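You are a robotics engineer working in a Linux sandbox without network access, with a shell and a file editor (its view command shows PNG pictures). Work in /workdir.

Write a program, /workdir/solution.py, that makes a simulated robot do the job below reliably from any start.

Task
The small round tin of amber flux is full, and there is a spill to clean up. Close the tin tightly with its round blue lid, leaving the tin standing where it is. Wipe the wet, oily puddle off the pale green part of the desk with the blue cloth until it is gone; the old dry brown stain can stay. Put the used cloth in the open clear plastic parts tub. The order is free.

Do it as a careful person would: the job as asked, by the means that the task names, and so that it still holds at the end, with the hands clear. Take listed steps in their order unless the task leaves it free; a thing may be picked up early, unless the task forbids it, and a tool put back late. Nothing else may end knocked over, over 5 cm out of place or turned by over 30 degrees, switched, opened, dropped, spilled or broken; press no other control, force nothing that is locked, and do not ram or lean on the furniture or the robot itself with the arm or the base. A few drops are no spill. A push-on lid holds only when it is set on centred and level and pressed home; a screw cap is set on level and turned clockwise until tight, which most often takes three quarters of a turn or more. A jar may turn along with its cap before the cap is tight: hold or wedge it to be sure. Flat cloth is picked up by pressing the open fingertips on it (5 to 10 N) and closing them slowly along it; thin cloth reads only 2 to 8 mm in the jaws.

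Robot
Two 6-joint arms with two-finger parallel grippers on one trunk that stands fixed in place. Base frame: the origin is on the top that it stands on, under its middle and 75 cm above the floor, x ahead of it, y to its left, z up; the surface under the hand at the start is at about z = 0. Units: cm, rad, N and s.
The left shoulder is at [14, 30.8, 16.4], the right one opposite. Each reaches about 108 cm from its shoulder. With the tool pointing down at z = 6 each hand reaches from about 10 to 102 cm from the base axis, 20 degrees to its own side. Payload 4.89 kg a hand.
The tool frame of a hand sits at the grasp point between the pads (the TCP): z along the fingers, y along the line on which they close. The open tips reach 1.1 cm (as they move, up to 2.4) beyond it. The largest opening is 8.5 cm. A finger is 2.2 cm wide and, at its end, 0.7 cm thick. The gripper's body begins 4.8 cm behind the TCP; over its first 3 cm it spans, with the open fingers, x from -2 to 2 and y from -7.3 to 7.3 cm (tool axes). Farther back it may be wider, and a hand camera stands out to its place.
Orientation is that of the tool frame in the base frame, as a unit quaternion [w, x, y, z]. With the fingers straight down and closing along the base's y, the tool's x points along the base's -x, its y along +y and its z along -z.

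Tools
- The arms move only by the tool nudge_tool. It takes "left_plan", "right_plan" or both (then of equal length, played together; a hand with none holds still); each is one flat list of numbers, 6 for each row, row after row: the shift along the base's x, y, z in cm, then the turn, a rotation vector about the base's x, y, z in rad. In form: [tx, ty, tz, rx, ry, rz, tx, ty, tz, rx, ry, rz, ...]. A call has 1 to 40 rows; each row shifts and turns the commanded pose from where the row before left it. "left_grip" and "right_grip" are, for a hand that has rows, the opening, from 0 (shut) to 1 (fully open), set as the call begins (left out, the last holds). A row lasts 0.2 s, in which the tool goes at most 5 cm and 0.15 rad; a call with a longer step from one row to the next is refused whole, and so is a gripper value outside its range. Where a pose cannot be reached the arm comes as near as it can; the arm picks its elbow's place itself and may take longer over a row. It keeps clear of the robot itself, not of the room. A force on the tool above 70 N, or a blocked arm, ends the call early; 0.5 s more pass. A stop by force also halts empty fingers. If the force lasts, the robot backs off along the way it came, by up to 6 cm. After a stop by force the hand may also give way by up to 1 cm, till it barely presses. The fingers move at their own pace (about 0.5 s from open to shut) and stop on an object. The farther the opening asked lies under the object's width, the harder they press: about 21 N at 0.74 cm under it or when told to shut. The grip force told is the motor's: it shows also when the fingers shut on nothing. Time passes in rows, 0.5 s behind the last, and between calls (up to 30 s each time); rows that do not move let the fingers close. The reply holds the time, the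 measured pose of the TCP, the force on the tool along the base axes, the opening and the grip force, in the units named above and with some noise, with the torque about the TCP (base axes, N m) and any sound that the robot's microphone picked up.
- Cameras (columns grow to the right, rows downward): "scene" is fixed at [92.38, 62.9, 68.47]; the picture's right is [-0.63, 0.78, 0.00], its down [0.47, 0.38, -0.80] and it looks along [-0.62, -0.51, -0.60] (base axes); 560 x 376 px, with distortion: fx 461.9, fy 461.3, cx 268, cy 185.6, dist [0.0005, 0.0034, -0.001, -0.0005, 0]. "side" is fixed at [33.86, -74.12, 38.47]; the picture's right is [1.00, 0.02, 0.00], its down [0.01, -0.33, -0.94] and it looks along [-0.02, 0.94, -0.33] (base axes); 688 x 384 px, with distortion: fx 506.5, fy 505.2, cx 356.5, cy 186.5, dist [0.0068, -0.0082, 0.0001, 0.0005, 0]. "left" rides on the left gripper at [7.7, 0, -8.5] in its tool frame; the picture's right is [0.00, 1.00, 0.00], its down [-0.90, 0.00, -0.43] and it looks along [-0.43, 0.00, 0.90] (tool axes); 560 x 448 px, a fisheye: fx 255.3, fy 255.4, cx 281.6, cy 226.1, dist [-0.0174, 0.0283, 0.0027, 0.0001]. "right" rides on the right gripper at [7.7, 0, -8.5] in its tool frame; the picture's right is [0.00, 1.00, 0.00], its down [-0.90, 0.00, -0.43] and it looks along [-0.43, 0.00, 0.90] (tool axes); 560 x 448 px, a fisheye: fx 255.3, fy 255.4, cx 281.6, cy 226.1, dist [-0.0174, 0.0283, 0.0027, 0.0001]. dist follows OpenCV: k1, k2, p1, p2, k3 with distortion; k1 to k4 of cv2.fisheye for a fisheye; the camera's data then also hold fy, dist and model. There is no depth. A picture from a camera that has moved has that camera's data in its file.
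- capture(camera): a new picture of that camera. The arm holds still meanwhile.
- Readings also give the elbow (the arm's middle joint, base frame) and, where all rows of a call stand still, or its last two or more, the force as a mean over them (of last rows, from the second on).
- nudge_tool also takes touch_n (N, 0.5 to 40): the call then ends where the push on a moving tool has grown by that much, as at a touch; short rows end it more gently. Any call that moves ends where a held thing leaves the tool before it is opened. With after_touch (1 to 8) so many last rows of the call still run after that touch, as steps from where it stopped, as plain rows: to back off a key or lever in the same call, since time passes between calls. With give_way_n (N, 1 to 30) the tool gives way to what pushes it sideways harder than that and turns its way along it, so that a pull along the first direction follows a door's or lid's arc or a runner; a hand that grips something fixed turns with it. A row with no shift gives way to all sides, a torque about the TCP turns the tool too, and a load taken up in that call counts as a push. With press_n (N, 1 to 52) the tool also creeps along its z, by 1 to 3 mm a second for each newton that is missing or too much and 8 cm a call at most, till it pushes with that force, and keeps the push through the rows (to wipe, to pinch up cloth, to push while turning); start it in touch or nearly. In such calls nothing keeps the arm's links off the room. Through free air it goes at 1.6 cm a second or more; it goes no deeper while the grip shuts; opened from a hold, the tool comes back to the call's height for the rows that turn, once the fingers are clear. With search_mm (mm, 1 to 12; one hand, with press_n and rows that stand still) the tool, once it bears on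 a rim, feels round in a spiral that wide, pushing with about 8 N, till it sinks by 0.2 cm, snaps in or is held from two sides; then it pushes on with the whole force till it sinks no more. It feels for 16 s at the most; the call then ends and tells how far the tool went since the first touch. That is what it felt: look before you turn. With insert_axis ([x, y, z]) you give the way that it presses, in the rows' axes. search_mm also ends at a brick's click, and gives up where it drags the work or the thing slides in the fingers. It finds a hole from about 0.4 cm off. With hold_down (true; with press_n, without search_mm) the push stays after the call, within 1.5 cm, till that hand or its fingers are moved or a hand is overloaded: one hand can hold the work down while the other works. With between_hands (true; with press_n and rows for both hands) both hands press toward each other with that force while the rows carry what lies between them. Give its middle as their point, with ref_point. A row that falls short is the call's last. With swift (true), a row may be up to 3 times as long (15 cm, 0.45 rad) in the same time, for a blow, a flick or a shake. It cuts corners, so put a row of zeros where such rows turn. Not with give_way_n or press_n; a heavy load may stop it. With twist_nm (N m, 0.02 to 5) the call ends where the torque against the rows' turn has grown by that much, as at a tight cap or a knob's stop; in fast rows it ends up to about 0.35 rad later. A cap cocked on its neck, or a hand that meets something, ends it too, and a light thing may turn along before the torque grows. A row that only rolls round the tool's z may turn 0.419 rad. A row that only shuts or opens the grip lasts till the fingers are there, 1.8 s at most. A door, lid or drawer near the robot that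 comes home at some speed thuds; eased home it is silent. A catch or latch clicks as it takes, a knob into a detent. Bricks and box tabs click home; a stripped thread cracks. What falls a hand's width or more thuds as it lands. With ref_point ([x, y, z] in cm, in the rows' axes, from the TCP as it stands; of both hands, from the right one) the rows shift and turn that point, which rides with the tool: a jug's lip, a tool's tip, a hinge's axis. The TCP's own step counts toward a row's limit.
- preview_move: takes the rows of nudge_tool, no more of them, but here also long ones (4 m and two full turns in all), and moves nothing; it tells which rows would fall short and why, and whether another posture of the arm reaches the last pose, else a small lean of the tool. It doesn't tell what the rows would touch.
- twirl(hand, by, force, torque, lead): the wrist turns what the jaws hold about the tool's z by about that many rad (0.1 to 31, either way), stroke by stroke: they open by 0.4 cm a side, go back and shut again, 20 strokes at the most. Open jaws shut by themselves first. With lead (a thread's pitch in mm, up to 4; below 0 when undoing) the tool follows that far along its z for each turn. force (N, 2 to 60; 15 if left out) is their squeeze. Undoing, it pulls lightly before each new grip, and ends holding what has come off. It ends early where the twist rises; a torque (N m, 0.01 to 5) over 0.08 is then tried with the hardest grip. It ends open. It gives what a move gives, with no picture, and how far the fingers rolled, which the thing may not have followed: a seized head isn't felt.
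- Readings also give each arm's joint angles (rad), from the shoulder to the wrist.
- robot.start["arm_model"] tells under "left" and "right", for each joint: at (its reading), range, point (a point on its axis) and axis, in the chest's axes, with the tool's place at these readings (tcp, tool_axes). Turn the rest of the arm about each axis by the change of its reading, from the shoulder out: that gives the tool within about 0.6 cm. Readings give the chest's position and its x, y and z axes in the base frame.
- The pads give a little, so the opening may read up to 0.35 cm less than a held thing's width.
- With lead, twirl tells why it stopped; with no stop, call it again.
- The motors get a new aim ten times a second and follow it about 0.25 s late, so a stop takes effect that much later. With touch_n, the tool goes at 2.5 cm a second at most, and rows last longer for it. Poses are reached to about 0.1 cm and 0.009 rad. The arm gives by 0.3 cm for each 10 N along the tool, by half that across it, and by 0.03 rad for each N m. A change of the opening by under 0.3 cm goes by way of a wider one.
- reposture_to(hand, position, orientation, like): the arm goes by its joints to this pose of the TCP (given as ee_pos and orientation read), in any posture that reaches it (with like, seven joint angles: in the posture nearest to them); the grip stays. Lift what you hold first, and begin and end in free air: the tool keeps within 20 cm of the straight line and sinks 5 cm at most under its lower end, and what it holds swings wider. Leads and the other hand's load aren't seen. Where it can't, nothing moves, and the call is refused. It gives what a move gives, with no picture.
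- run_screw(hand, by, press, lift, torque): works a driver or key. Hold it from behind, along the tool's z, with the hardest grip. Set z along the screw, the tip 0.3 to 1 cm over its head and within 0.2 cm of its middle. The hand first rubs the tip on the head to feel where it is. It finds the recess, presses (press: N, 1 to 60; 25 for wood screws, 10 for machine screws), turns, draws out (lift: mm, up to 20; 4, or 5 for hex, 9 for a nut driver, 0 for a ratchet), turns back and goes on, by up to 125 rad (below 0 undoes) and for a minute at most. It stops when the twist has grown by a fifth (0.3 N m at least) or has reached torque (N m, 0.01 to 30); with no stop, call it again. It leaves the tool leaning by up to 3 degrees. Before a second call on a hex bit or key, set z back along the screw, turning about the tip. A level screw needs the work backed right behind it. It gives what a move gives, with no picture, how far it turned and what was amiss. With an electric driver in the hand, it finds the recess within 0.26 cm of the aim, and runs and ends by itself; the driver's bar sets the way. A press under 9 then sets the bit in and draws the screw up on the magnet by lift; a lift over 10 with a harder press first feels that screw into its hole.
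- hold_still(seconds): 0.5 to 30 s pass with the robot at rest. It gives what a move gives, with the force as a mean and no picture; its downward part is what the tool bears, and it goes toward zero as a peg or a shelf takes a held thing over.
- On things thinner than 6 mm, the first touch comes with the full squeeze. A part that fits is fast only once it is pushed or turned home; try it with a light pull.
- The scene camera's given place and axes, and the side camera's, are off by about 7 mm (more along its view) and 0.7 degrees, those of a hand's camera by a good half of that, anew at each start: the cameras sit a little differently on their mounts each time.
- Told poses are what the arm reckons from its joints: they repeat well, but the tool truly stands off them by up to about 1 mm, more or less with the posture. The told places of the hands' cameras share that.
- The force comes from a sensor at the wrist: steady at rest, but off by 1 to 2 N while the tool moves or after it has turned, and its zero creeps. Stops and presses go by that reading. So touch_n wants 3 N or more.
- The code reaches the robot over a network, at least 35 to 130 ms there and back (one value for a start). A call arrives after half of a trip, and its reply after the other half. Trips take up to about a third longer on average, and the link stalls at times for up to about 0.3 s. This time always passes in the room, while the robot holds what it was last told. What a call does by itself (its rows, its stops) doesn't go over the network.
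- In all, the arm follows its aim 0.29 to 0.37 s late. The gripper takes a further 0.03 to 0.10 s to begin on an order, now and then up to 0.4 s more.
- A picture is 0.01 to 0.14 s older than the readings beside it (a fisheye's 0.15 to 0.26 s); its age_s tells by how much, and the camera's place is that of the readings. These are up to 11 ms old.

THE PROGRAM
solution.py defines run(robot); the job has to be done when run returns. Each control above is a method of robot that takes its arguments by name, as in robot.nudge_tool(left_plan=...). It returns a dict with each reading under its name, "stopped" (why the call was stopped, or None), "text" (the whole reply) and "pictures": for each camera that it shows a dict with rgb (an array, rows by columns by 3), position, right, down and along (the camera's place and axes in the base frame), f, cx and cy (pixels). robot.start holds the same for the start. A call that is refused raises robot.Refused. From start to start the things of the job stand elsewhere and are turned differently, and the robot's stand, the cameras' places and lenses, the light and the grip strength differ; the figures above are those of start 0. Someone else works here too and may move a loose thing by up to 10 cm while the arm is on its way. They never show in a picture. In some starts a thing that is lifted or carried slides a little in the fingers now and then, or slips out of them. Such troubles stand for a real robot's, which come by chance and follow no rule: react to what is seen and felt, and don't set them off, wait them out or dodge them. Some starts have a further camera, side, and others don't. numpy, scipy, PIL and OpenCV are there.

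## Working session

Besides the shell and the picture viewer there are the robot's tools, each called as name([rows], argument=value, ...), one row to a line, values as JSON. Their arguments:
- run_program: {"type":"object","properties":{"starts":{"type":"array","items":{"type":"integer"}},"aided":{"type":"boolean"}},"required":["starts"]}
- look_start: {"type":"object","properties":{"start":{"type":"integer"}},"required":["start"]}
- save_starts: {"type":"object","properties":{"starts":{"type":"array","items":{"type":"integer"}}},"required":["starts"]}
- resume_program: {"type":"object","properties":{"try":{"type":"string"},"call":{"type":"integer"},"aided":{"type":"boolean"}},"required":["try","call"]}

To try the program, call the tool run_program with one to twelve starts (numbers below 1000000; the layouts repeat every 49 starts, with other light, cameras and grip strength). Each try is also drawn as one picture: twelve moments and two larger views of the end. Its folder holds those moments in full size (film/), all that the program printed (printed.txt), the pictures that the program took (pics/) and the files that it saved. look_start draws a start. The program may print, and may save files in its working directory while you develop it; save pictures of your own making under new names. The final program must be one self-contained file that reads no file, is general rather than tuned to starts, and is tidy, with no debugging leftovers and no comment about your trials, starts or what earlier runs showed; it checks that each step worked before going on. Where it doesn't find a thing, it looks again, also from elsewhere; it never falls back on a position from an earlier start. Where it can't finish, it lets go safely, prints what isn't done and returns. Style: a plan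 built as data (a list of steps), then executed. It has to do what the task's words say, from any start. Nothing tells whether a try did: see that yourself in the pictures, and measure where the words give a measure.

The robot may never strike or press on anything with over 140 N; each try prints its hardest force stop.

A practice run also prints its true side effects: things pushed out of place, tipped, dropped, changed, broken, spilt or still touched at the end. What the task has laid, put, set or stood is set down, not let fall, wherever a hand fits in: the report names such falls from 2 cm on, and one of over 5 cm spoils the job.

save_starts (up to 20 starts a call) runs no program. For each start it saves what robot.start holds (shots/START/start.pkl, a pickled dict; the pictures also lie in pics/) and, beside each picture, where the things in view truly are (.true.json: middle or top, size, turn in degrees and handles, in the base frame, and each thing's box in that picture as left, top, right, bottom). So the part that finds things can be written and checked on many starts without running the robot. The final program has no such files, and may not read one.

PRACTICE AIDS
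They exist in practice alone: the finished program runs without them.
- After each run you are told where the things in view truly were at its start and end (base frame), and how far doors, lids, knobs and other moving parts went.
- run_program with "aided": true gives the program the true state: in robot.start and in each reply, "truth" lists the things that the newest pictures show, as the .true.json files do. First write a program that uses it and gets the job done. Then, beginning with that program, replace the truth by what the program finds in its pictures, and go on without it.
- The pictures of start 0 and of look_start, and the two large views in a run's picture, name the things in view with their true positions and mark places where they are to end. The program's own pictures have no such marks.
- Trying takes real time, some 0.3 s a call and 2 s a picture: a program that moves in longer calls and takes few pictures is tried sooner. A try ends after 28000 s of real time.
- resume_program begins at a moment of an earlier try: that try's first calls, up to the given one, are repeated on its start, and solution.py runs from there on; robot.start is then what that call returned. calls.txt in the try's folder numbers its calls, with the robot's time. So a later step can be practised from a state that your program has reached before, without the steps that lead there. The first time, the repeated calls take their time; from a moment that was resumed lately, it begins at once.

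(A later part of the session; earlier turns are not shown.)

View /workdir/v/a.png

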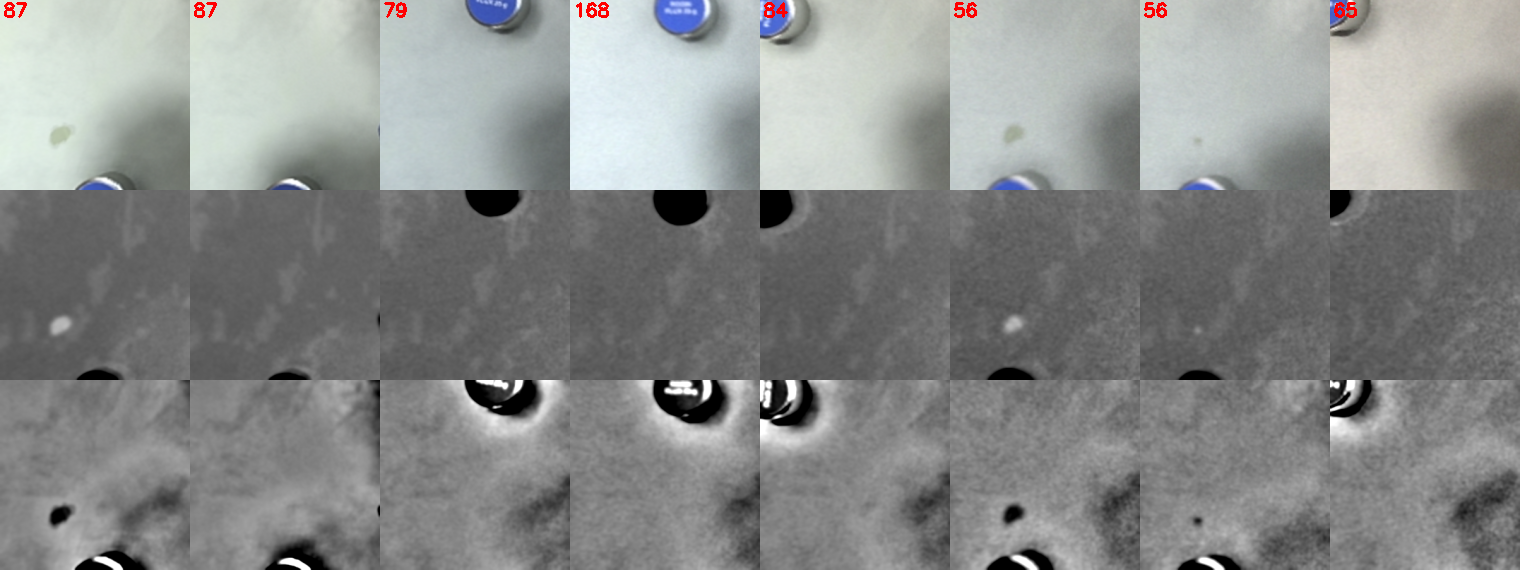

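```bash
cd /workdir && cat src/a_head.py && cat src/f_steps.py
```

```text
"""Close the flux tin, wipe up the puddle and put the cloth in the parts tub.

Lengths are in cm, angles in rad, forces in N, places in the base frame.
The list PLAN, near the end, holds the jobs and their steps; run() executes it.
"""
import math
from collections import namedtuple
from itertools import islice

import cv2
import numpy as np
from scipy import ndimage
from scipy.optimize import least_squares
from scipy.spatial.transform import Rotation

# The things. A disc is a round coloured face: its height on the desk, and +1 for amber or -1 for blue.
Disc = namedtuple("Disc", "name radius height sign")
FLUX = Disc("tin", 2.25, 1.66, 1)
LABEL = Disc("lid", 2.19, 0.7, -1)
LID_RADIUS, TIN_HEIGHT, CLOSED_HEIGHT = 2.55, 1.7, 1.9
TUB_SIZE, TUB_CORNER, TUB_RIM = (21.6, 12.3), 2.0, 6.6

# Where things are looked for, and the places from which the hands survey that area.
DESK = ((4.0, -40.0), (68.0, 72.0))
STATIONS = ((47, 20), (47, -8), (47, 45), (32, 6), (20, 14), (58, 15))

# The robot.
CAMERA_BACK = 7.7                        # of a hand's camera from the grasp point
MOUNT_SPREAD = (0.4, 0.4, 0.7, 0.007, 0.007, 0.007)
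ARM_OFFSET = 13.3                        # of the hand from the plane in which its arm bends
SHOULDER_LENGTH, SHOULDER_RADIUS = 20.0, 6.0
CRAMPED, WIDEST_SWING = 30.0, 104        # the left hand keeps this far from its base; degrees that its arm yields
RIGHT_REST, LEFT_STRETCH = (62.0, -36.0), 66.0  # where the idle hands wait
HIGH, LOW = 26.0, 7.5                    # heights of the grasp point for surveying and for close work
BRISK, GENTLE = 4.0, 2.5                 # paces, in cm a row
AROUND_LID, HOLD_LID, ON_LID = 0.78, 0.48, 0.3  # openings
TIPS = 2.35                              # how far the fingertips reach past the grasp point when on the lid

# The lid is hooked on: tilted so that its heel dips below the rim, and drawn across till the tin follows it.
HOOK_TILT, HOOK_DEPTH, HOOK_START, HOOK_DRAW = 0.17, 0.33, 0.8, 0.45


class Setback(Exception):
    """The check of a step has failed."""


# ---------------------------------------------------------------- closing the tin

ON_RAY = -3.5  # how far along its yaw from a disc the hand stands, to see it where it would see a held lid


def find_disc(bench, disc, last, sighted):
    def confirm(xy):
        for yaws in ((0.0, 0.7, -0.7), (-0.9, 0.9)):
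            view = bench.look_at(xy, HIGH, yaws)
            place = view and sighted(view, at(xy, disc.height))
            if place is not None:
                return Spot(disc, place)
        return None
    return bench.search(disc.name, last and last.place, lambda view: disc_hints(view, disc), confirm)


def find_lid(bench):
    bench.lid = find_disc(bench, LABEL, bench.lid, label_near)


def find_tin(bench):
    def sighted(view, near):
        seen = disc_in(view, FLUX, near)
        return seen and seen.place
    bench.tin = find_disc(bench, FLUX, bench.tin, sighted)


def stand_over(hand, spot, yaw, ahead=0.0, z=LOW):
    hand.go(spot.place[:2] + ahead * unit(yaw), z + max(spot.place[2] - FLUX.height, 0), yaw, pace=GENTLE)


def views_around(hand, spot):
    """Yields pictures of a spot from one side after another."""
    hand.open_to(AROUND_LID)
    for yaw in (0.8, -0.8, 0.0, -1.4, 1.4, 0.4, -0.4):
        if hand.reaches(spot.place, 11, yaw, 11):
            stand_over(hand, spot, yaw, z=11)
            yield hand.look()


def ways_to(hand, spot, views, moves, tin=None):
    """Yields the best ways that the hand can reach."""
    for way in approaches(views, spot, moves, tin)[:8 * len(moves)]:
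        poses = ((0, spot.place[2] + 1.5), (way.run_up, LOW), (ON_RAY, LOW))
        if all(hand.reaches(spot.place[:2] + ahead * unit(way.yaw), z, way.yaw) for ahead, z in poses):
            yield way


def add_outline(hand, spot, view):
    """Adds the disc's outline from a picture, calibrates with it, and tells whether it showed."""
    seen = disc_in(view, spot.disc, spot.place)
    if seen is None:
        return False
    if not spot.outlines:
        spot.place = seen.place
    spot.outlines.append(seen)
    spots = [other for other in hand.spots[-3:] if other is not spot] + [spot]
    mount, places, miss = calibrate(spots)
    if miss > 0.15:
        hand.spots = []
        raise Setback(f"the views of the {spot.disc.name} disagree")
    hand.mount, hand.spots = mount, spots
    for each, place in zip(spots, places):
        each.place = place
    return True


def study(hand, spot, moves):
    """Measures a disc from several sides and chooses the way for the fingers."""
    for view in views_around(hand, spot):
        if add_outline(hand, spot, view) and len(spot.outlines) == 3:
            break
    if len(spot.outlines) < 2:
        raise Setback(f"the {spot.disc.name} could not be measured")
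    views = [View(seen.view.picture, hand.mount) for seen in spot.outlines]
    for spot.way in islice(ways_to(hand, spot, views, moves), 4):
        for ahead in (ON_RAY, 0):
            stand_over(hand, spot, spot.way.yaw, ahead)
            showed = add_outline(hand, spot, hand.look())
        if showed:
            return
    raise Setback(f"no clear way to the {spot.disc.name} was found")


def study_tin(bench):
    moves = [(run_up * draw, draw) for draw in (1, -1) for run_up in (-HOOK_START, 3.0)]
    study(bench.use(bench.tin.place, bench.lid.place), bench.tin, moves)


def study_lid(bench):
    study(bench.hand, bench.lid, [(0.0, 0)])
    if bench.lid_home is None or apart(bench.lid_home.place, bench.tin.place) < 7:
        bench.lid_home = bench.lid


def took_hold(bench):
    """Lowers the open fingers past the lid, shuts them on its edge, and tells whether they hold it."""
    hand, lid, home = bench.hand, bench.lid, bench.lid_home
    touched = hand.feel(lid.place, lid.place[2] + 0.5)
    if hand.pos[2] > lid.place[2] + 1.3:
        return False
    hand.rise(hand.pos[2] + (0.4 if touched else 0.7))
    hand.open_to(HOLD_LID)
    if abs(hand.width - 2 * LID_RADIUS) > 0.4:
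        hand.open_to(AROUND_LID)
        return False
    hand.holding = Load("lid", 2 * LID_RADIUS - 0.6, home.place, home.way.yaw)
    return True


def label_in_hand(hand, view, near):
    """The middle of the held lid's label near a point, both in the tool frame."""
    seen = outline(view, LABEL, hand.pos + hand.turn.apply(near))
    if seen is None:
        raise Setback("the lid is askew in the fingers")
    return hand.turn.inv().apply(seen.place - hand.pos)


def grip_lid(bench):
    hand, lid = bench.hand, bench.lid
    hand.go(lid.place, lid.place[2] + 3.3, lid.way.yaw, grip=AROUND_LID)
    seen = outline(hand.look(), LABEL, lid.place)
    if seen is None or apart(seen.place, lid.place) > 0.3:
        raise Setback("the lid has moved")
    if not took_hold(bench):
        drag_lid_away(bench, [seen.view for seen in lid.outlines])
        raise Setback("the fingers found no hold on the lid")
    bench.label = label_in_hand(hand, hand.look(), hand.turn.inv().apply(lid.place - hand.pos))


def carry_lid(bench):
    """Carries the lid over the tin, sees how it now sits in the fingers and that the tin is still there."""
    hand, tin = bench.hand, bench.tin
    bench.lid = Spot(LABEL, bench.lid.place)
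    hand.go(tin.place, max(LOW, hand.pos[2]), tin.way.yaw)
    bench.lid = Spot(LABEL, tin.place)
    view = hand.look()
    bench.label = label_in_hand(hand, view, bench.label)
    if (np.abs(np.linalg.norm(trace(view, FLUX, tin.place, 0.5), axis=1) - FLUX.radius) < 0.15).sum() < 16:
        raise Setback("the tin has moved")


def lower_lid(bench):
    """Brings the lid down until it touches the rim, a little short of the tin's middle."""
    hand, tin = bench.hand, bench.tin
    goal = tin.place + (0, 0, TIN_HEIGHT - FLUX.height + LABEL.height) - downward(tin.way.yaw).apply(bench.label)
    start, short = (goal[:2] + ahead * unit(tin.way.yaw) for ahead in (tin.way.run_up, -HOOK_START * tin.way.draw))
    hover = goal[2] + 0.45
    if apart(start, short) > 0.1:
        hand.go(start, LOW)
    if hand.feel(start, hover, 0.4) or hand.feel(short, hover):
        raise Setback("the lid met something on its way to the tin")
    if not hand.feel(short, goal[2] - 0.6, 0.1):
        raise Setback("the lid did not meet the tin")


def hook_lid(bench):
    """Hooks the lid's heel over the rim, which centres the tin under it, lays it level and lets go."""
    hand, tin = bench.hand, bench.tin
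    draw, up = at(tin.way.draw * unit(tin.way.yaw), 0), np.array([0, 0, 1.0])
    heel = (TIN_HEIGHT - FLUX.height + tin.place[2] - hand.pos[2]) * up - LID_RADIUS * draw
    tilt = HOOK_TILT * np.cross(draw, up)
    rows = ([np.r_[0.15 * up, 0, 0, 0]] + [np.r_[-(HOOK_DEPTH + 0.1) * up, tilt] / 4] * 4
            + [np.r_[(HOOK_START + HOOK_DRAW) * draw, 0, 0, 0] / 8] * 8 + [STILL])
    if hand.nudge(rows, ref_point=heel.tolist(), touch_n=6)["stopped"]:
        raise Setback("the lid caught on something")
    heel = Rotation.from_rotvec(tilt).apply(heel)
    hand.nudge([np.r_[0.2 * draw, -tilt] / 8] * 8 + [STILL], ref_point=heel.tolist(), touch_n=8)
    hand.holding, hand.heard_snap = None, False
    bench.tin = Spot(FLUX, at(hand.pos + hand.turn.apply(bench.label), tin.place[2]), tin.way)
    hand.press(5, rows=6)
    hand.open_to(AROUND_LID)
    hand.rise(hand.pos[2] + 2.0, pace=0.8)


def pressed_home(hand, tin):
    """Presses on the lid with the fingertips; its height and its snap tell whether it is home."""
    home = tin.place[2] - FLUX.height + CLOSED_HEIGHT + TIPS
    hand.open_to(ON_LID)
    touched = hand.feel(tin.place, home - 0.6, 0.2)
    if touched:
        hand.press(28, rows=12)
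    proud = hand.pos[2] - home
    hand.rise(LOW, pace=0.8)
    return touched and -0.4 < proud < (0.3 if hand.heard_snap else 0.05)


def press_lid(bench):
    if not pressed_home(bench.hand, bench.tin):
        raise Setback("the lid did not go home")


def check_tin(bench):
    hand, tin = bench.hand, bench.tin
    hand.go(tin.place, 11, tin.way.yaw, grip=AROUND_LID)
    label = label_near(hand.look(), tin.place + (0, 0, CLOSED_HEIGHT - FLUX.height))
    if label is None or apart(label, tin.place) > 1.0:
        raise Setback("the lid is not seen on the tin")
    return True


def sight_lid(hand, lid):
    """Measures the middle of the lid, however it leans, and returns the pictures that showed it."""
    sights = ((view, label_near(view, lid.place)) for view in views_around(hand, lid))
    sights = list(islice((sight for sight in sights if sight[1] is not None), 3))
    place, miss = meeting(sights) if len(sights) > 1 else (None, np.inf)
    if miss > 0.6:
        raise Setback("the lid could not be measured")
    lid.place = place
    return [view for view, _ in sights]


def settle_lid(bench):
    """After a mishap: presses the lid home if it is nearly so, or else lays it flat on the desk."""
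    if bench.lid_home is None:
        return False
    lid, tin = bench.lid, bench.tin
    hand = bench.use(lid.place)
    views = sight_lid(hand, lid)
    if apart(lid.place, tin.place) < 0.5 and abs(lid.place[2] - CLOSED_HEIGHT) < 0.8:
        stand_over(hand, tin, tin.way.yaw)
        if pressed_home(hand, tin):
            return check_tin(bench)
        views = sight_lid(hand, lid)
    tried = []
    while lid.place[2] > LABEL.height + 0.3:
        way = next((way for way in ways_to(hand, lid, views, [(-3.0, 0), (3.0, 0)], tin)
                    if all(abs(math.sin(way.yaw - other)) > 0.4 for other in tried)), None)
        if way is None or len(tried) == 2:
            drag_lid_away(bench, views)
            raise Setback("the lid could not be lifted from where it lay")
        tried.append(way.yaw)
        hand.go(lid.place, lid.place[2] + 3.3, way.yaw, over=lid.place[2] + 5.5, grip=AROUND_LID)
        if took_hold(bench):
            return lift_lid_away(bench, way.run_up * unit(way.yaw))
        views = sight_lid(hand, lid)
    return False


def lift_lid_away(bench, escape):
    """Takes the held lid back to its first place; if something is over it, by a level escape."""
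    hand, tin = bench.hand, bench.tin
    seat = hand.pos
    hand.feel(seat, seat[2] + 0.7)
    if hand.feel(seat, seat[2] + 2.5):
        hand.feel(seat, seat[2] + 0.6)
        hand.feel(seat[:2] + escape, seat[2] + 0.6)
    elif apart(seat, tin.place) < 0.6 and len(trace(hand.look(), FLUX, tin.place, 0.9)) < 8:
        hand.feel(seat, seat[2] - 0.3)
        hand.open_to(AROUND_LID)
        raise Setback("the lid sticks on the tin")
    put_back(bench)
    bench.lid = Spot(LABEL, bench.lid_home.place)


def drag_lid_away(bench, views):
    """Slides the lid out into the open, with the fingertips on its label, unless the tin would come along."""
    hand, place = bench.hand, bench.lid.place
    if apart(place, bench.tin.place) < LID_RADIUS + 0.5:
        return
    yaw, run_up, _ = approaches(views, bench.lid, [(-4.0, 0), (4.0, 0)], bench.tin)[0]
    away = run_up * unit(yaw)
    hand.rise(place[2] + 5)
    hand.go(place[:2] + 0.2 * away, place[2] + 5, over=0, grip=0.1)
    if hand.feel(hand.pos, place[2] + TIPS - 1):
        hand.nudge([np.r_[away, 0, 0, 0, 0] / 20] * 20, press_n=4)
        bench.lid = Spot(LABEL, at(hand.pos, LABEL.height))


def put_back(bench):
    """Sets down what the hand holds where it came from, lets go and rises."""
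    hand = bench.hand
    load, height = hand.holding, max(hand.pos[2], LOW)
    if load:
        hand.go(load.home, height, load.yaw)
        hand.feel(load.home, 1.3, 0.45)
    if load or hand.width > 4.5:
        hand.open_to(AROUND_LID)
    hand.rise(height)
    hand.open_to(AROUND_LID)


# ---------------------------------------------------------------- wiping and putting away

HANG, CARRY = 13.0, 19.0  # the heights of the grasp point at which the cloth just meets the desk, and clears it
ASIDE = 20.0              # how far to one side the camera sees well past the cloth


def find_puddle(bench):
    if bench.puddle is not None:
        return

    def confirm(xy):
        view = bench.look_at(xy, 16)
        return view and next((p for p in puddles_in(view) if apart(p.centre, xy) < 5), None)
    bench.puddle = bench.search("puddle", None, lambda view: [(p.centre, 1.0) for p in puddles_in(view)], confirm)


def find_cloth(bench):
    if bench.hand.holding:
        return

    def confirm(xy):
        for _ in range(3):
            view = bench.look_at(xy[:2] + (5, 0), 18)
            cloth = view and cloth_in(view, 0.5)
            if cloth is None or apart(cloth.centre, xy) < 3:
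                return cloth
            xy = cloth.centre
        return None

    def hints_in(view):
        cloth = cloth_in(view, 0.5)
        return [(cloth.centre, len(cloth.points))] if cloth else []
    bench.cloth = bench.search("cloth", bench.cloth and bench.cloth.centre, hints_in, confirm)
    if bench.cloth_home is None:
        bench.cloth_home = bench.cloth.centre


def pinch_cloth(bench):
    if bench.hand.holding:
        return
    hand, cloth = bench.hand, bench.cloth
    hand.go(cloth.centre, 9, cloth.yaw, over=9, grip=0.8)
    view = hand.look()
    now, in_sight = cloth_in(view, 0.5), view.pixels(at(cloth.points, 0.5))[2]
    if now is None or not in_sight.any() or apart(now.points.mean(0), cloth.points[in_sight].mean(0)) > 2.5:
        raise Setback("the cloth has moved")
    if not hand.feel(cloth.centre, 1.0, 0.45):
        raise Setback("the fingers did not meet the cloth")
    hand.press(7, rows=4)
    for grip in (0.6, 0.4, 0.2, 0.0):
        hand.press(7, rows=3, grip=grip)
    if not 0.15 < hand.width < 3.0:
        hand.open_to(0.8)
        raise Setback("the cloth was not pinched up")
    hand.holding = Load("cloth", 0.1, cloth.centre, cloth.yaw)
    hand.rise(CARRY)


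def wipe(bench):
    """Draws the cloth over the puddle lane by lane, always one way, so that it trails and shoves nothing."""
    hand, puddle, tin = bench.hand, bench.puddle, bench.tin
    before = beyond = np.linalg.norm(puddle.points - puddle.centre, axis=1).max() + 1
    back = unit(bearing(bench.cloth_home - puddle.centre))
    if tin is not None and apart(tin.place, puddle.centre) < HANG + before:
        back = unit(bearing(back + 0.6 * unit(bearing(puddle.centre - tin.place[:2]))))
        beyond = min(beyond, apart(tin.place, puddle.centre) - LID_RADIUS - 3)
    yaw = bearing(back) % math.pi - math.pi / 2
    for lane in (0.0, 0.4, -0.4, 0.2, -0.2):
        middle = puddle.centre + lane * before * unit(yaw)
        hand.go(middle + (before + HANG) * back, HANG, yaw, over=CARRY)
        if not hand.feel(middle + (before - 1) * back, 1.5, 0.5):
            raise Setback("the cloth did not meet the desk")
        stroke = middle - beyond * back - hand.pos[:2]
        stopped = hand.nudge([np.r_[stroke, 0, 0, 0, 0] / 14] * 14, press_n=6)["stopped"]
        if stopped:
            raise Setback(f"the wiping was stopped: {stopped}")
        hand.go(middle + before * back, CARRY, over=0)


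def check_desk(bench):
    hand, puddle = bench.hand, bench.puddle
    for offset in ((4, ASIDE), (4, -ASIDE), (16, 0)):
        hand.go(puddle.centre + offset, CARRY, 0.0, over=CARRY)
        view = hand.look()
        left = [p.points for p in puddles_in(view, 0.4) if apart(p.centre, puddle.centre) < 8]
        if left:
            bench.puddle = Puddle(np.vstack(left).mean(0), np.vstack(left))
            raise Setback("some of the puddle is left")
        rgb, seen = view.colours(at(puddle.points[None], 0))
        if seen.all() and (blueness(rgb) < 0.22).all():
            return True
    raise Setback("the wiped place could not be seen")


def find_tub(bench):
    def confirm(xy):
        view = bench.look_at(xy + (5, ASIDE))
        return view and tub_in(view)

    def hints_in(view):
        tub = tub_in(view)
        return [(tub.centre, tub.score)] if tub else []
    last = bench.tub
    tub = bench.search("tub", last and last.centre, hints_in, confirm)
    bench.tub = tub._replace(seen_twice=last is not None and apart(tub.centre, last.centre) < 1.5)


def stow_cloth(bench):
    hand, tub = bench.hand, bench.tub
    hand.go(tub.centre, 20, tub.yaw, over=HIGH)
    hand.feel(tub.centre, 8.0, 0.5)
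    if not tub.seen_twice and rim_share(hand.look(), tub) < 0.8:
        raise Setback("the tub has moved")
    hand.open_to(0.5)
    hand.rise(20, pace=1.0)


def check_tub(bench):
    view = bench.look_at(bench.tub.centre + (5, 0), 22)
    tub, cloth = view and tub_in(view), view and cloth_in(view, TUB_RIM)
    if not tub or not cloth or (within_tub(tub, cloth.points) > -0.5).mean() < 0.7:
        raise Setback("the cloth is not seen to lie in the tub")
    return True


def steady_cloth(bench):
    """Brings the hand up, with the cloth if it still holds it."""
    hand = bench.hand
    if not hand.holding:
        hand.open_to(0.8)
    hand.rise(CARRY)


def clear_hands(bench):
    put_back(bench)
    bench.hand.rise(CARRY)


# ---------------------------------------------------------------- the plan

# A step raises Setback if its check fails, and returns True once it has seen the job's goal reached.
Job = namedtuple("Job", "goal steps recovery tries")

PLAN = [
    Job("close the tin",
        [find_lid, settle_lid, find_tin, study_tin, study_lid, grip_lid, carry_lid, lower_lid, hook_lid,
         press_lid, check_tin], put_back, 10),
    Job("wipe up the puddle",
        [find_puddle, find_cloth, pinch_cloth, wipe, check_desk], steady_cloth, 6),
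    Job("put the cloth in the tub",
        [find_cloth, pinch_cloth, find_tub, stow_cloth, check_tub], steady_cloth, 5),
]


def attempt(bench, steps):
    """Runs steps until one fails or reports the goal, and tells whether the goal was reached."""
    for step in steps:
        try:
            if step(bench):
                return True
        except (Setback, bench.robot.Refused, ValueError) as trouble:
            print(f"{step.__name__}: {trouble}")
            break
    return False


def run(robot):
    bench = Bench(robot)
    for job in PLAN:
        for _ in range(job.tries):
            if attempt(bench, job.steps):
                print(f"done: {job.goal}")
                break
            attempt(bench, [job.recovery])
        else:
            print(f"NOT DONE: {job.goal}")
    attempt(bench, [clear_hands])
```

```bash
cd /workdir && cat src/d_find.py && cat build.sh brief.sh t_left.py
```

```text
# ---------------------------------------------------------------- seeing cloth, puddle and tub

Cloth = namedtuple("Cloth", "centre yaw points")
Puddle = namedtuple("Puddle", "centre points")
Tub = namedtuple("Tub", "centre yaw score seen_twice", defaults=(False,))


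def cloth_in(view, z):
    """The largest stretch of deep blue, taken to lie at height z, or None."""
    grid = Grid(*DESK, 0.25)
    rgb, seen = view.plan(grid, z)
    mask = ((blueness(grid.blur(rgb, 0.2)) > 0.22) & seen).astype(np.uint8)
    mask = cv2.morphologyEx(mask, cv2.MORPH_CLOSE, grid.disc(0.5))
    parts = patches(cv2.morphologyEx(mask, cv2.MORPH_OPEN, grid.disc(1.0)))
    if not parts or parts[0].sum() * grid.step ** 2 < 45:
        return None
    points = grid.xy[parts[0]]
    depth = ndimage.distance_transform_edt(parts[0])
    inner = grid.xy[depth > 0.6 * depth.max()]
    centre = inner[np.linalg.norm(inner - points.mean(0), axis=1).argmin()]
    _, (length, breadth), degrees = cv2.minAreaRect(points.astype(np.float32))
    yaw = math.radians(degrees) + (math.pi / 2 if breadth > length else 0)
    period = math.pi if max(length, breadth) > 1.3 * min(length, breadth) else math.pi / 2
    return Cloth(centre, (yaw + period / 2) % period - period / 2, points)


def puddles_in(view, least_area=3.0, least_tint=0.06):
    """Sharp-edged olive blots on the pale desk, largest first; brown ones do not count."""
    grid = Grid(*DESK, 0.2)
    rgb, seen = view.plan(grid, 0)
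    rgb = grid.blur(rgb, 0.15)
    tint = np.log((rgb[..., 1] + 12) / (rgb[..., 2] + 12))
    red = np.log((rgb[..., 0] + 12) / (rgb[..., 1] + 12))
    light = lightness(rgb)
    levels = np.clip(128 + 200 * tint, 0, 255).astype(np.uint8)
    excess = tint - (cv2.medianBlur(levels, 71).astype(np.float32) - 128) / 200
    bright = np.percentile(light[seen], 85) if seen.any() else np.inf
    mask = ((excess > least_tint) & seen & (light > bright - 1.1)).astype(np.uint8)
    labels, count = ndimage.label(cv2.morphologyEx(mask, cv2.MORPH_OPEN, grid.disc(0.25)))
    found = []
    for part in (labels == i + 1 for i in range(count)):
        if not least_area <= part.sum() * grid.step ** 2 <= 150:
            continue
        away = ndimage.distance_transform_edt(~ndimage.binary_fill_holes(part)) * grid.step
        ring = (away > 0.3) & (away < 0.9)
        step = np.median(tint[part]) - np.percentile(tint[ring], 75)
        on_pale_desk = (seen[ring].all() and np.median(red[ring]) < 0.15
                        and np.ptp(np.percentile(light[ring], (10, 90))) < 0.6
                        and -0.1 < np.median(light[ring]) - np.median(light[part]) < 0.5)
        olive = np.median(red[part]) - np.median(red[ring]) < 0.2 * step
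        if on_pale_desk and olive and step > least_tint:
            found.append(Puddle(grid.xy[part].mean(0), grid.xy[part]))
    return sorted(found, key=lambda p: -len(p.points))


def tub_rim(yaw, grow=0.0):
    """Evenly spaced points of the tub's rim about its middle, and the outward directions there."""
    half = np.array(TUB_SIZE) / 2 - TUB_CORNER
    points, normals = [], []
    for quarter, corner in enumerate(half * [(1, 1), (-1, 1), (-1, -1), (1, -1)]):
        turn = quarter * math.pi / 2
        length = 2 * half[(quarter + 1) % 2]
        for back in np.arange(length, 0, -0.8):
            points.append(corner - back * unit(turn + math.pi / 2))
            normals.append(unit(turn))
        for bend in np.arange(4) * math.pi / 8:
            points.append(corner)
            normals.append(unit(turn + bend))
    axes = np.array([unit(yaw), unit(yaw + math.pi / 2)])
    return (np.array(points) + (TUB_CORNER + grow) * np.array(normals)) @ axes, np.array(normals) @ axes


def tub_in(view):
    """The tub by its rim, a pale line of known shape and height, or None."""
    grid = Grid(*DESK, 0.25)
    rgb, seen = view.plan(grid, TUB_RIM)
    light = grid.blur(np.log(rgb.min(-1) + 12), 0.15)
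    seen &= blueness(rgb) < 0.22
    ridges = []
    for across in unit(np.arange(12) * math.pi / 12):
        sides = np.maximum(grid.read(light, grid.xy + 0.75 * across), grid.read(light, grid.xy - 0.75 * across))
        ridges.append(np.clip((light - sides) / 0.15, 0, 1) * seen)
    ridges = np.pad(np.array(ridges, np.float32), ((0, 0), (60, 60), (60, 60)))
    best = Tub(None, 0.0, 0.0)
    for yaw in np.radians(np.arange(-90, 90, 2)):
        points, normals = tub_rim(yaw)
        kinds = np.rint(np.arctan2(normals[:, 1], normals[:, 0]) * 12 / math.pi).astype(int) % 12
        votes = np.zeros(light.shape, np.float32)
        for kind, (i, j) in zip(kinds, np.rint(points / grid.step).astype(int) + 60):
            votes += ridges[kind, i:i + light.shape[0], j:j + light.shape[1]]
        if votes.max() / len(points) > best.score:
            cell = np.unravel_index(votes.argmax(), votes.shape)
            best = Tub(grid.place(cell), yaw, float(votes.max()) / len(points))
    return best if best.score > 0.48 else None


def rim_share(view, tub):
    """Of the part of the tub's rim that is in sight, the share that shows where it is expected."""
    points, normals = tub_rim(tub.yaw)
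    across = np.linspace(-1.5, 1.5, 31)
    rgb, seen = view.colours(at(tub.centre + points[:, None] + normals[:, None] * across[:, None], TUB_RIM))
    light = ndimage.gaussian_filter1d(np.log(rgb.min(-1) + 12), 1.5, axis=1)
    ridge = (light[:, 7:-7] - np.maximum(light[:, :-14], light[:, 14:])).max(1)
    in_sight = seen.all(1) & (blueness(rgb[:, 15]) < 0.22)
    return ((ridge > 0.15) & in_sight).sum() / max(in_sight.sum(), 1)


def within_tub(tub, points):
    """How far the points lie inside the tub's rim."""
    offset = np.abs((points - tub.centre) @ np.array([unit(tub.yaw), unit(tub.yaw + math.pi / 2)]).T)
    return (np.array(TUB_SIZE) / 2 - offset).min(-1)
#!/bin/bash
# build.sh [final | dev "python lines"]
cd /workdir
cat src/a_head.py src/b_view.py src/c_disc.py src/d_find.py src/e_hand.py src/f_steps.py > solution.py
if [ "$1" != final ]; then cat src/z_dev.py >> solution.py; echo "$2" >> solution.py; fi
python3 -m py_compile solution.py && python3 -m pyflakes solution.py 2>/dev/null; wc -l solution.py
#!/bin/bash
# brief.sh NNN : short account of each try of a batch
for d in /workdir/runs/$1_*; do echo "## $(basename $d): $(grep -c '== find_lid' $d/log.txt) tin rounds; $(grep -c snap $d/log.txt) snap; leant $(grep -c leant $d/log.txt)"
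grep -E "^!!|Traceback|Error|rim_share|GOAL" $d/log.txt | cut -c1-170 | sed 's/np.float64//g'
grep "press_n': 28" $d/log.txt | cut -c1-120 | tail -2; done
import sys, glob
from t_res import *
cols = []
for k, c in (a.split(':') for a in sys.argv[2:]):
    c = np.array(tuple(map(float, c.split(',')))) - (1.8, 19.7)
    for f in sorted(glob.glob(f'runs/{sys.argv[1]}_start{k}/pics/*_left.png')):
        if 27 < json.load(open(f[:-4] + '.json'))['position'][2] < 28 and not f.split('/')[-1].startswith('000'):
            im = cv2.resize(tile(f, c), (190, 570), interpolation=cv2.INTER_AREA); cv2.putText(im, k, (3, 16), 0, 0.6, (0, 0, 255), 2); cols.append(im)
cv2.imwrite('v/a.png', np.hstack(cols))
```

```bash
cd /workdir && cat src/b_view.py src/e_hand.py src/z_dev.py t_res.py; ls runs | tail -20
```

```text
# ---------------------------------------------------------------- geometry

def unit(angle):
    """The level unit vector, or vectors, at a bearing."""
    angle = np.asarray(angle, float)
    return np.stack([np.cos(angle), np.sin(angle)], -1)


def bearing(vector):
    return math.atan2(vector[1], vector[0])


def at(xy, z):
    """Points of the desk's plane, lifted to height z."""
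    xy = np.asarray(xy, float)[..., :2]
    return np.concatenate([xy, np.full(xy.shape[:-1] + (1,), float(z))], -1)


def apart(a, b):
    """The level distance between two places."""
    return float(np.linalg.norm(np.asarray(a)[:2] - np.asarray(b)[:2]))


def downward(yaw):
    """Fingers down; the hand's camera looks toward the bearing yaw."""
    return Rotation.from_euler("z", yaw) * Rotation.from_euler("y", math.pi)


class Grid:
    """A level raster: rows run along x, columns along y."""

    def __init__(self, low, high, step):
        self.low, self.step = np.asarray(low, float)[:2], step
        axes = [np.arange(a, b, step) for a, b in zip(self.low, high)]
        self.xy = np.stack(np.meshgrid(*axes, indexing="ij"), -1)

    @classmethod
    def around(cls, centre, reach, step):
        centre = np.asarray(centre, float)[:2]
        return cls(centre - reach, centre + reach + step / 2, step)

    def place(self, cell):
        return self.low + self.step * np.asarray(cell, float)

    def read(self, image, xy):
        cells = (np.asarray(xy) - self.low) / self.step
        return ndimage.map_coordinates(image, np.moveaxis(cells, -1, 0), order=1, mode="nearest")

    def blur(self, image, sigma):
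        return cv2.GaussianBlur(image, (0, 0), sigma / self.step)

    def disc(self, radius):
        n = int(radius / self.step)
        span = np.arange(-n, n + 1) * self.step
        return (np.hypot(span[:, None], span) <= radius).astype(np.uint8)


class View:
    """A picture and its camera; mount is the shift and turn that correct the camera's told pose."""

    def __init__(self, picture, mount=None):
        self.picture = picture
        self.rgb = np.asarray(picture["rgb"], np.float32)
        self.fisheye = picture.get("model") == "fisheye"
        self.origin, self.axes = self.pose(np.zeros(6) if mount is None else mount)

    def pose(self, mount):
        axes = np.column_stack([self.picture[k] for k in ("right", "down", "along")])
        origin = np.asarray(self.picture["position"], float) + axes @ mount[:3]
        return origin, axes @ Rotation.from_rotvec(mount[3:]).as_matrix()

    def rays(self, points):
        return (np.asarray(points, float) - self.origin) @ self.axes

    def pixels(self, points):
        p = self.picture
        x, y, z = np.moveaxis(self.rays(points), -1, 0)
        k = np.r_[np.asarray(p.get("dist", []), float), np.zeros(5)]
        if self.fisheye:
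            r = np.hypot(x, y) + 1e-9
            t = np.arctan2(r, z)
            scale = t * np.polyval([k[3], k[2], k[1], k[0], 1], t * t) / r
            a, b, inside = x * scale, y * scale, t < 1.05
        else:
            a, b = x / np.maximum(z, 1e-3), y / np.maximum(z, 1e-3)
            r2 = np.minimum(a * a + b * b, 4.0)
            scale, inside = np.polyval([k[4], k[1], k[0], 1], r2), r2 < 2
            a, b = (a * scale + 2 * k[2] * a * b + k[3] * (r2 + 2 * a * a),
                    b * scale + 2 * k[3] * a * b + k[2] * (r2 + 2 * b * b))
        u, v = p["f"] * a + p["cx"], p.get("fy", p["f"]) * b + p["cy"]
        rows, columns = self.rgb.shape[:2]
        inside = inside & (u >= 1) & (u <= columns - 2) & (v >= 1) & (v <= rows - 2)
        if self.fisheye:  # the gripper fills the foot of a hand's picture
            inside &= (b < 0.11) | ((np.abs(a) < 0.2) & (b < 0.5))
        return u.astype(np.float32), v.astype(np.float32), inside

    def colours(self, points):
        """The colours at a 2-D array of points, and which of them are in sight."""
        u, v, inside = self.pixels(points)
        rgb = cv2.remap(self.rgb, u, v, cv2.INTER_CUBIC, borderMode=cv2.BORDER_REPLICATE)
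        return np.clip(rgb, 0, 255), inside

    def plan(self, grid, z):
        """The picture as seen from straight above, true for things at height z."""
        return self.colours(at(grid.xy, z))


def warmth(rgb):
    """Above zero for amber, below zero for blue, much the same in light and in shade."""
    return np.log((rgb[..., 0] + 12) / (rgb[..., 2] + 12))


def blueness(rgb):
    """High for the deep blue of lid and cloth, low for the robot's sky blue."""
    return np.log((rgb[..., 2] + 12) / (rgb[..., :2].max(-1) + 12))


def lightness(rgb):
    return np.log(rgb.mean(-1) + 12)


def patches(mask):
    """The connected parts of a mask, largest first."""
    labels, count = ndimage.label(mask)
    sizes = np.bincount(labels.ravel(), minlength=count + 1)[1:]
    return [labels == i + 1 for i in np.argsort(-sizes)[:12]]


# ---------------------------------------------------------------- moving

STILL = np.zeros(6)

# A held thing: the opening below which it is gone, and where and how it can be put back.
Load = namedtuple("Load", "name least_width home yaw")


class Hand:
    """One arm, which works with its fingers pointing down."""

    def __init__(self, robot, side):
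        self.robot, self.side = robot, side
        self.base = np.array(robot.start["arm_model"][side]["point"][0][:2], float)
        self.mount, self.spots = np.zeros(6), []
        self.holding, self.heard_snap = None, False
        self.read(robot.start)

    def read(self, reply):
        w, x, y, z = reply[f"{self.side}_orientation"]
        self.turn = Rotation.from_quat([x, y, z, w])
        self.yaw = bearing(self.turn.apply([-1, 0, 0]))
        self.pos = np.array(reply[f"{self.side}_ee_pos"], float)
        self.width = float(reply[f"{self.side}_width"])

    def plan(self, rows):
        return {f"{self.side}_plan": [float(value) for row in rows for value in row]}

    def nudge(self, rows, grip=None, **how):
        """Plays rows until they end or are stopped, and returns the last reply."""
        if grip is not None:
            how[f"{self.side}_grip"] = float(min(grip, 1))
        for first in range(0, len(rows), 40):
            reply = self.robot.nudge_tool(**self.plan(rows[first:first + 40]), **how)
            self.read(reply)
            self.heard_snap |= "snap" in reply["text"]
            if reply["stopped"]:
                break
        load = self.holding
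        if load and (self.width < load.least_width or "left the tool" in (reply["stopped"] or "")):
            self.holding = None
            raise Setback(f"the {load.name} slipped out of the fingers")
        return reply

    def rows(self, poses, pace, swivel=0.14):
        """Rows that lead straight from pose to pose, each given as x, y, z and yaw."""
        upright = (downward(self.yaw) * self.turn.inv()).as_rotvec()
        count = 1 + int(np.linalg.norm(upright) / 0.08)
        rows, last = [np.r_[0, 0, 0, upright / count]] * count, np.r_[self.pos, self.yaw]
        for pose in poses:
            step, last = pose - last, pose
            count = max(1, math.ceil(np.linalg.norm(step[:3]) / pace), math.ceil(abs(step[3]) / swivel))
            rows += [np.r_[step[:3], 0, 0, step[3]] / count] * count
        return rows

    def route(self, xy, z, yaw, over):
        """Poses that lead up to a height, round the arm's base to a place, and down."""
        start, end = np.r_[self.pos[:2], max(self.pos[2], over), self.yaw], np.r_[xy[:2], max(z, over), yaw]
        ends = np.array([start[:2], end[:2]]) - self.base
        bearings, radii = [bearing(e) for e in ends], np.linalg.norm(ends, axis=1)
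        poses = []
        for share in np.linspace(0, 1, 2 + int(abs(bearings[1] - bearings[0]) / 0.7)):
            place = self.base + np.interp(share, (0, 1), radii) * unit(np.interp(share, (0, 1), bearings))
            poses.append(np.r_[place, (start + share * (end - start))[2:]])
        return poses + [np.r_[xy[:2], z, yaw]]

    def reaches(self, xy, z, yaw, over=LOW):
        """Whether the hand can get there, with its camera clear of the robot's pole."""
        if np.linalg.norm(xy[:2] - CAMERA_BACK * unit(yaw)) < 10:
            return False
        rows = self.rows(self.route(xy, z, yaw, over), 100, 3)
        return "fall short" not in self.robot.preview_move(**self.plan(rows))["text"]

    def go(self, xy, z, yaw=None, over=LOW, grip=None, pace=None):
        """Travels to a place, not lower than over on the way, and comes to rest there."""
        xy, yaw = np.asarray(xy, float), self.yaw if yaw is None else yaw
        pace = pace or (GENTLE if self.holding else BRISK)
        for _ in range(3):  # after a press the arm springs back, and may stop as if it had lost something
            reply = self.nudge(self.rows(self.route(xy, z, yaw, over), pace) + [STILL] * 3, grip)
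            if reply["stopped"] and "left the tool" not in reply["stopped"]:
                break
            if np.linalg.norm(self.pos - at(xy, z)) < 0.5:
                return
        raise Setback(f"the {self.side} hand did not arrive: {reply['stopped'] or 'out of reach'}")

    def rise(self, z, pace=2.0):
        self.go(self.pos, max(z, self.pos[2]), over=0, pace=pace)

    def feel(self, xy, z, pace=0.3):
        """Creeps straight to a point, and tells whether it touched something on the way."""
        return bool(self.nudge(self.rows([np.r_[xy[:2], z, self.yaw]], pace) + [STILL], touch_n=4)["stopped"])

    def press(self, force, rows=6, grip=None):
        self.nudge([STILL] * rows, grip, press_n=force)

    def open_to(self, grip):
        self.holding = None
        self.nudge([STILL] * 4, grip)

    def look(self):
        return View(self.robot.capture(camera=self.side)["pictures"][self.side], self.mount)


class Bench:
    """The two hands, and what is known of the things."""

    def __init__(self, robot):
        self.robot = robot
        self.left, self.right = Hand(robot, "left"), Hand(robot, "right")
        self.hand, self.swing = self.left, 0.0
        self.views = [View(picture) for picture in robot.start["pictures"].values()]
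        self.tin = self.lid = self.lid_home = self.label = None
        self.cloth = self.cloth_home = self.puddle = self.tub = None

    def shoulder_gap(self, swing, xy):
        """The level gap from a place to the left shoulder, with that arm swung to a bearing."""
        offset = np.asarray(xy)[:2] - self.left.base
        return math.hypot(max(offset @ unit(swing - math.pi / 2) - SHOULDER_LENGTH, 0),
                          max(abs(offset @ unit(swing)) - SHOULDER_RADIUS, 0))

    def use(self, *places):
        """Chooses the hand that suits the places, moves the other arm aside and returns the hand."""
        if self.hand.holding:
            return self.hand
        cramped = any(apart(xy, self.left.base) < CRAMPED for xy in places)
        if cramped or (self.hand is self.right and all(xy[1] < 24 for xy in places)):
            needed = next((swing for swing in np.radians(np.arange(50, WIDEST_SWING, 2))
                           if all(self.shoulder_gap(swing, xy) > 10 for xy in places)), math.radians(WIDEST_SWING))
            self.swing = max(self.swing, needed)
            rest = self.left.base + LEFT_STRETCH * unit(self.swing) + ARM_OFFSET * unit(self.swing - math.pi / 2)
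            self.hand, idle = self.right, self.left
        else:
            self.hand, idle, rest, self.swing = self.left, self.right, np.array(RIGHT_REST), 0.0
        if apart(idle.pos, rest) > 1:
            idle.go(rest, HIGH + 4, 0.0, over=HIGH)
        return self.hand

    def look_at(self, xy, z=HIGH, yaws=(0.0, 0.7, -0.7, 1.4, -1.4)):
        """A picture from above a place, at the first yaw that can be reached, or None."""
        offset = np.asarray(xy, float)[:2] - self.left.base
        xy = self.left.base + offset * max(1, (CRAMPED + 2) / np.linalg.norm(offset))
        hand = self.use(xy)
        for yaw in yaws:
            if hand.reaches(xy, z, yaw, z):
                hand.go(xy, z, yaw, over=z)
                self.views = self.views[-7:] + [hand.look()]
                return self.views[-1]
        return None

    def search(self, name, last, hints_in, confirm):
        """Looks where a thing last was, then where pictures hint at it, surveying more as needed."""
        tried = []
        for station in (None,) + STATIONS:
            if station is not None:
                self.look_at(station)
            hints = [hint for view in self.views for hint in hints_in(view)]
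            support = [own + sum(score for other, score in hints if apart(other, xy) < 4) for xy, own in hints]
            places = [hints[i][0] for i in np.argsort(support)[::-1]]
            for xy in ([] if last is None else [last]) + places:
                if all(apart(xy, other) > 4 for other in tried):
                    tried.append(xy)
                    found = confirm(xy)
                    if found is not None:
                        return found
                    if station is None and len(tried) >= 2:
                        break
        raise Setback(f"the {name} was not found")


# ================================================================ development only
import time as _time
_log = open('log.txt', 'w')
def log(*a): print(*a, file=_log, flush=True)
np.set_printoptions(precision=2, suppress=True, linewidth=200)
_T = {}
def _truth(rep):
    for t in rep.get('truth') or []:
        if 'centre' not in t: continue
        n = t['name']
        if n in ('flux tin', 'flux tin lid', 'microfibre cloth', 'clear parts tub', 'cordless soldering iron'):
            new = (t['centre'], t.get('tilt'), t.get('yaw') if n == 'flux tin' else None, t.get('own_corners'), t.get('top_z'))
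            if _T.get(n) != new: log('      TRUE', n, *[v for v in new if v is not None])
            _T[n] = new
class _Robot:
    def __init__(s, r): s.r = r; s.start = r.start; s.Refused = r.Refused; s.n = 0; s.p = 0; _truth(r.start)
    def nudge_tool(s, **k):
        rep = s.r.nudge_tool(**k); s.n += 1
        h = 'left' if 'left_plan' in k else 'right'
        ex = [l for l in rep['text'].split('\n') if not l.startswith(('left_', 'right_', 'chest', 'clock', 'left joints', 'right joints', 'stopped'))]
        log(s.n, rep['clock'], h[0], len(k[h + '_plan']) // 6, {a: b for a, b in k.items() if 'plan' not in a} or '', rep[h + '_ee_pos'], 'F', rep[h + '_wrist_force'], 'w', rep[h + '_width'], rep[h + '_grasp_force'], (rep['stopped'] or '')[:70], ex or '')
        _truth(rep); return rep
    def capture(s, **k):
        rep = s.r.capture(**k); s.n += 1; s.p += 1; log(s.n, 'capture', k['camera'], 'pic', s.p); _truth(rep); return rep
    def preview_move(s, **k):
        rep = s.r.preview_move(**k); s.n += 1
        if 'short' in rep['text']: log(s.n, 'preview', rep['text'][:130])
        return rep
_rs = rim_share
def _wrap(name, show):
    f = globals()[name]
    def g(*a, **k):
        r = f(*a, **k); log('   ', name, show(r, *a)); return r
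    globals()[name] = g
_wrap('calibrate', lambda r, s: (r[0][:3], r[1].round(2).tolist(), round(r[2], 3)))
_wrap('label_in_hand', lambda r, *a: r.round(3).tolist())
_wrap('approaches', lambda r, *a: [(round(math.degrees(y)), b, d) for y, b, d in r[:5]])
_wrap('tub_in', lambda r, *a: r)
_wrap('cloth_in', lambda r, *a: r and (r.centre, round(r.yaw, 2), len(r.points) // 16))
_wrap('puddles_in', lambda r, *a: [(p.centre, len(p.points) / 25) for p in r])
_wrap('rim_share', lambda r, v, t: (r, [round(_rs(v, t._replace(centre=t.centre + d)), 2) for d in ((3, 0), (-3, 0), (0, 3), (0, -3), (5, 5), (-6, 4))]))
_wrap('meeting', lambda r, *a: r)
_wrap('label_near', lambda r, *a: r)
def _logged(s):
    def g(bench):
        log('==', s.__name__)
        if s.__name__ == 'lower_lid': log('    GOAL', bench.tin.place - downward(bench.tin.way.yaw).apply(bench.label), 'tin', bench.tin.place, bench.tin.way)
        try: return s(bench)
        except Exception as e:
            log('!!', type(e).__name__, e)
            if not isinstance(e, Setback):
                import traceback; log(traceback.format_exc())
            raise
    g.__name__ = s.__name__
    return g
_attempt = attempt
def attempt(bench, steps): return _attempt(bench, [_logged(s) for s in steps])
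_run = run
def run(robot):
    if globals().get('_ONLY'): PLAN[:] = [PLAN[i] for i in _ONLY]
    _run(_Robot(robot))
_carry = carry_lid
_state = {'n': 0}
def _dropping(bench):
    if _state['n'] >= globals().get('_DROPS', 0): return _carry(bench)
    _state['n'] += 1
    hand, tin = bench.hand, bench.tin
    rng = np.random.default_rng(int(abs(tin.place[0]) * 1000) + _state['n'])
    bench.lid = Spot(LABEL, bench.lid.place)
    rows = hand.rows(hand.route(tin.place[:2], LOW, tin.way.yaw, LOW), 2.5)
    k = int(rng.integers(5, len(rows) + 2))
    hand.nudge(rows[:k])
    log('   DROP at', hand.pos, k, len(rows))
    hand.holding = None
    hand.nudge(rows[k:k + 3] + [STILL] * 3, 0.75)
    raise Setback('dev drop')
_dropping.__name__ = 'carry_lid'
PLAN[0].steps[PLAN[0].steps.index(carry_lid)] = _dropping
_cnt = {}
def _faking(step, nth, change):
    def g(bench):
        r = step(bench)
        _cnt[step.__name__] = _cnt.get(step.__name__, 0) + 1
        if globals().get('_FAKE') and _cnt[step.__name__] == nth:
            log('   FAKE after', step.__name__); change(bench)
        return r
    g.__name__ = step.__name__
    for job in PLAN:
        if step in job.steps: job.steps[job.steps.index(step)] = g
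def _shift_spot(bench, name, d):
    old = getattr(bench, name); new = Spot(old.disc, old.place + d, old.way); new.outlines = old.outlines; setattr(bench, name, new)
_faking(study_lid, 1, lambda b: _shift_spot(b, 'lid', (-1, 7, 0)))
_faking(grip_lid, 1, lambda b: _shift_spot(b, 'tin', (4, 5, 0)))
_faking(find_cloth, 1, lambda b: setattr(b, 'cloth', Cloth(b.cloth.centre + (-5, 4), b.cloth.yaw, b.cloth.points + (-5, 4))))
_faking(find_tub, 1, lambda b: setattr(b, 'tub', b.tub._replace(centre=b.tub.centre + (3, 3))))
_run2 = run
def run(robot):
    if globals().get('_NOSIDE'): robot.start['pictures'].pop('side', None)
    _run2(robot)
import sys, json, glob, cv2, numpy as np
src = ''.join(open('/workdir/src/' + f).read() for f in ('a_head.py', 'b_view.py', 'c_disc.py', 'd_find.py'))
exec(src)
def load(f):
    j = json.load(open(f[:-4] + '.json')); j['rgb'] = cv2.imread(f)[..., ::-1]; return View(j)
def tile(f, c):
    g = Grid.around(c, 9, 0.06); rgb, seen = load(f).plan(g, 0)
    b = g.blur(rgb, 0.1); t = np.log((b[..., 1] + 12) / (b[..., 2] + 12)); t -= np.median(t)
    l = lightness(b); l = l - g.blur(l, 1.5)
    return np.vstack([rgb[..., ::-1].astype(np.uint8), cv2.cvtColor(np.clip(100 + 900 * t, 0, 255).astype(np.uint8), cv2.COLOR_GRAY2BGR), cv2.cvtColor(np.clip(128 + 900 * l, 0, 255).astype(np.uint8), cv2.COLOR_GRAY2BGR)])
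if __name__ == '__main__':
    c = tuple(map(float, sys.argv[1].split(',')))
    cv2.imwrite('/workdir/v/a.png', np.hstack([tile(f, c) for f in sys.argv[2:]]))
029_start30
029_start31
029_start32
029_start33
029_start34
029_start35
029_start36
029_start37
029_start38
029_start39
030_start30
030_start36
030_start38
031_start38
032_start168
032_start56
032_start65
032_start79
032_start84
032_start87
```

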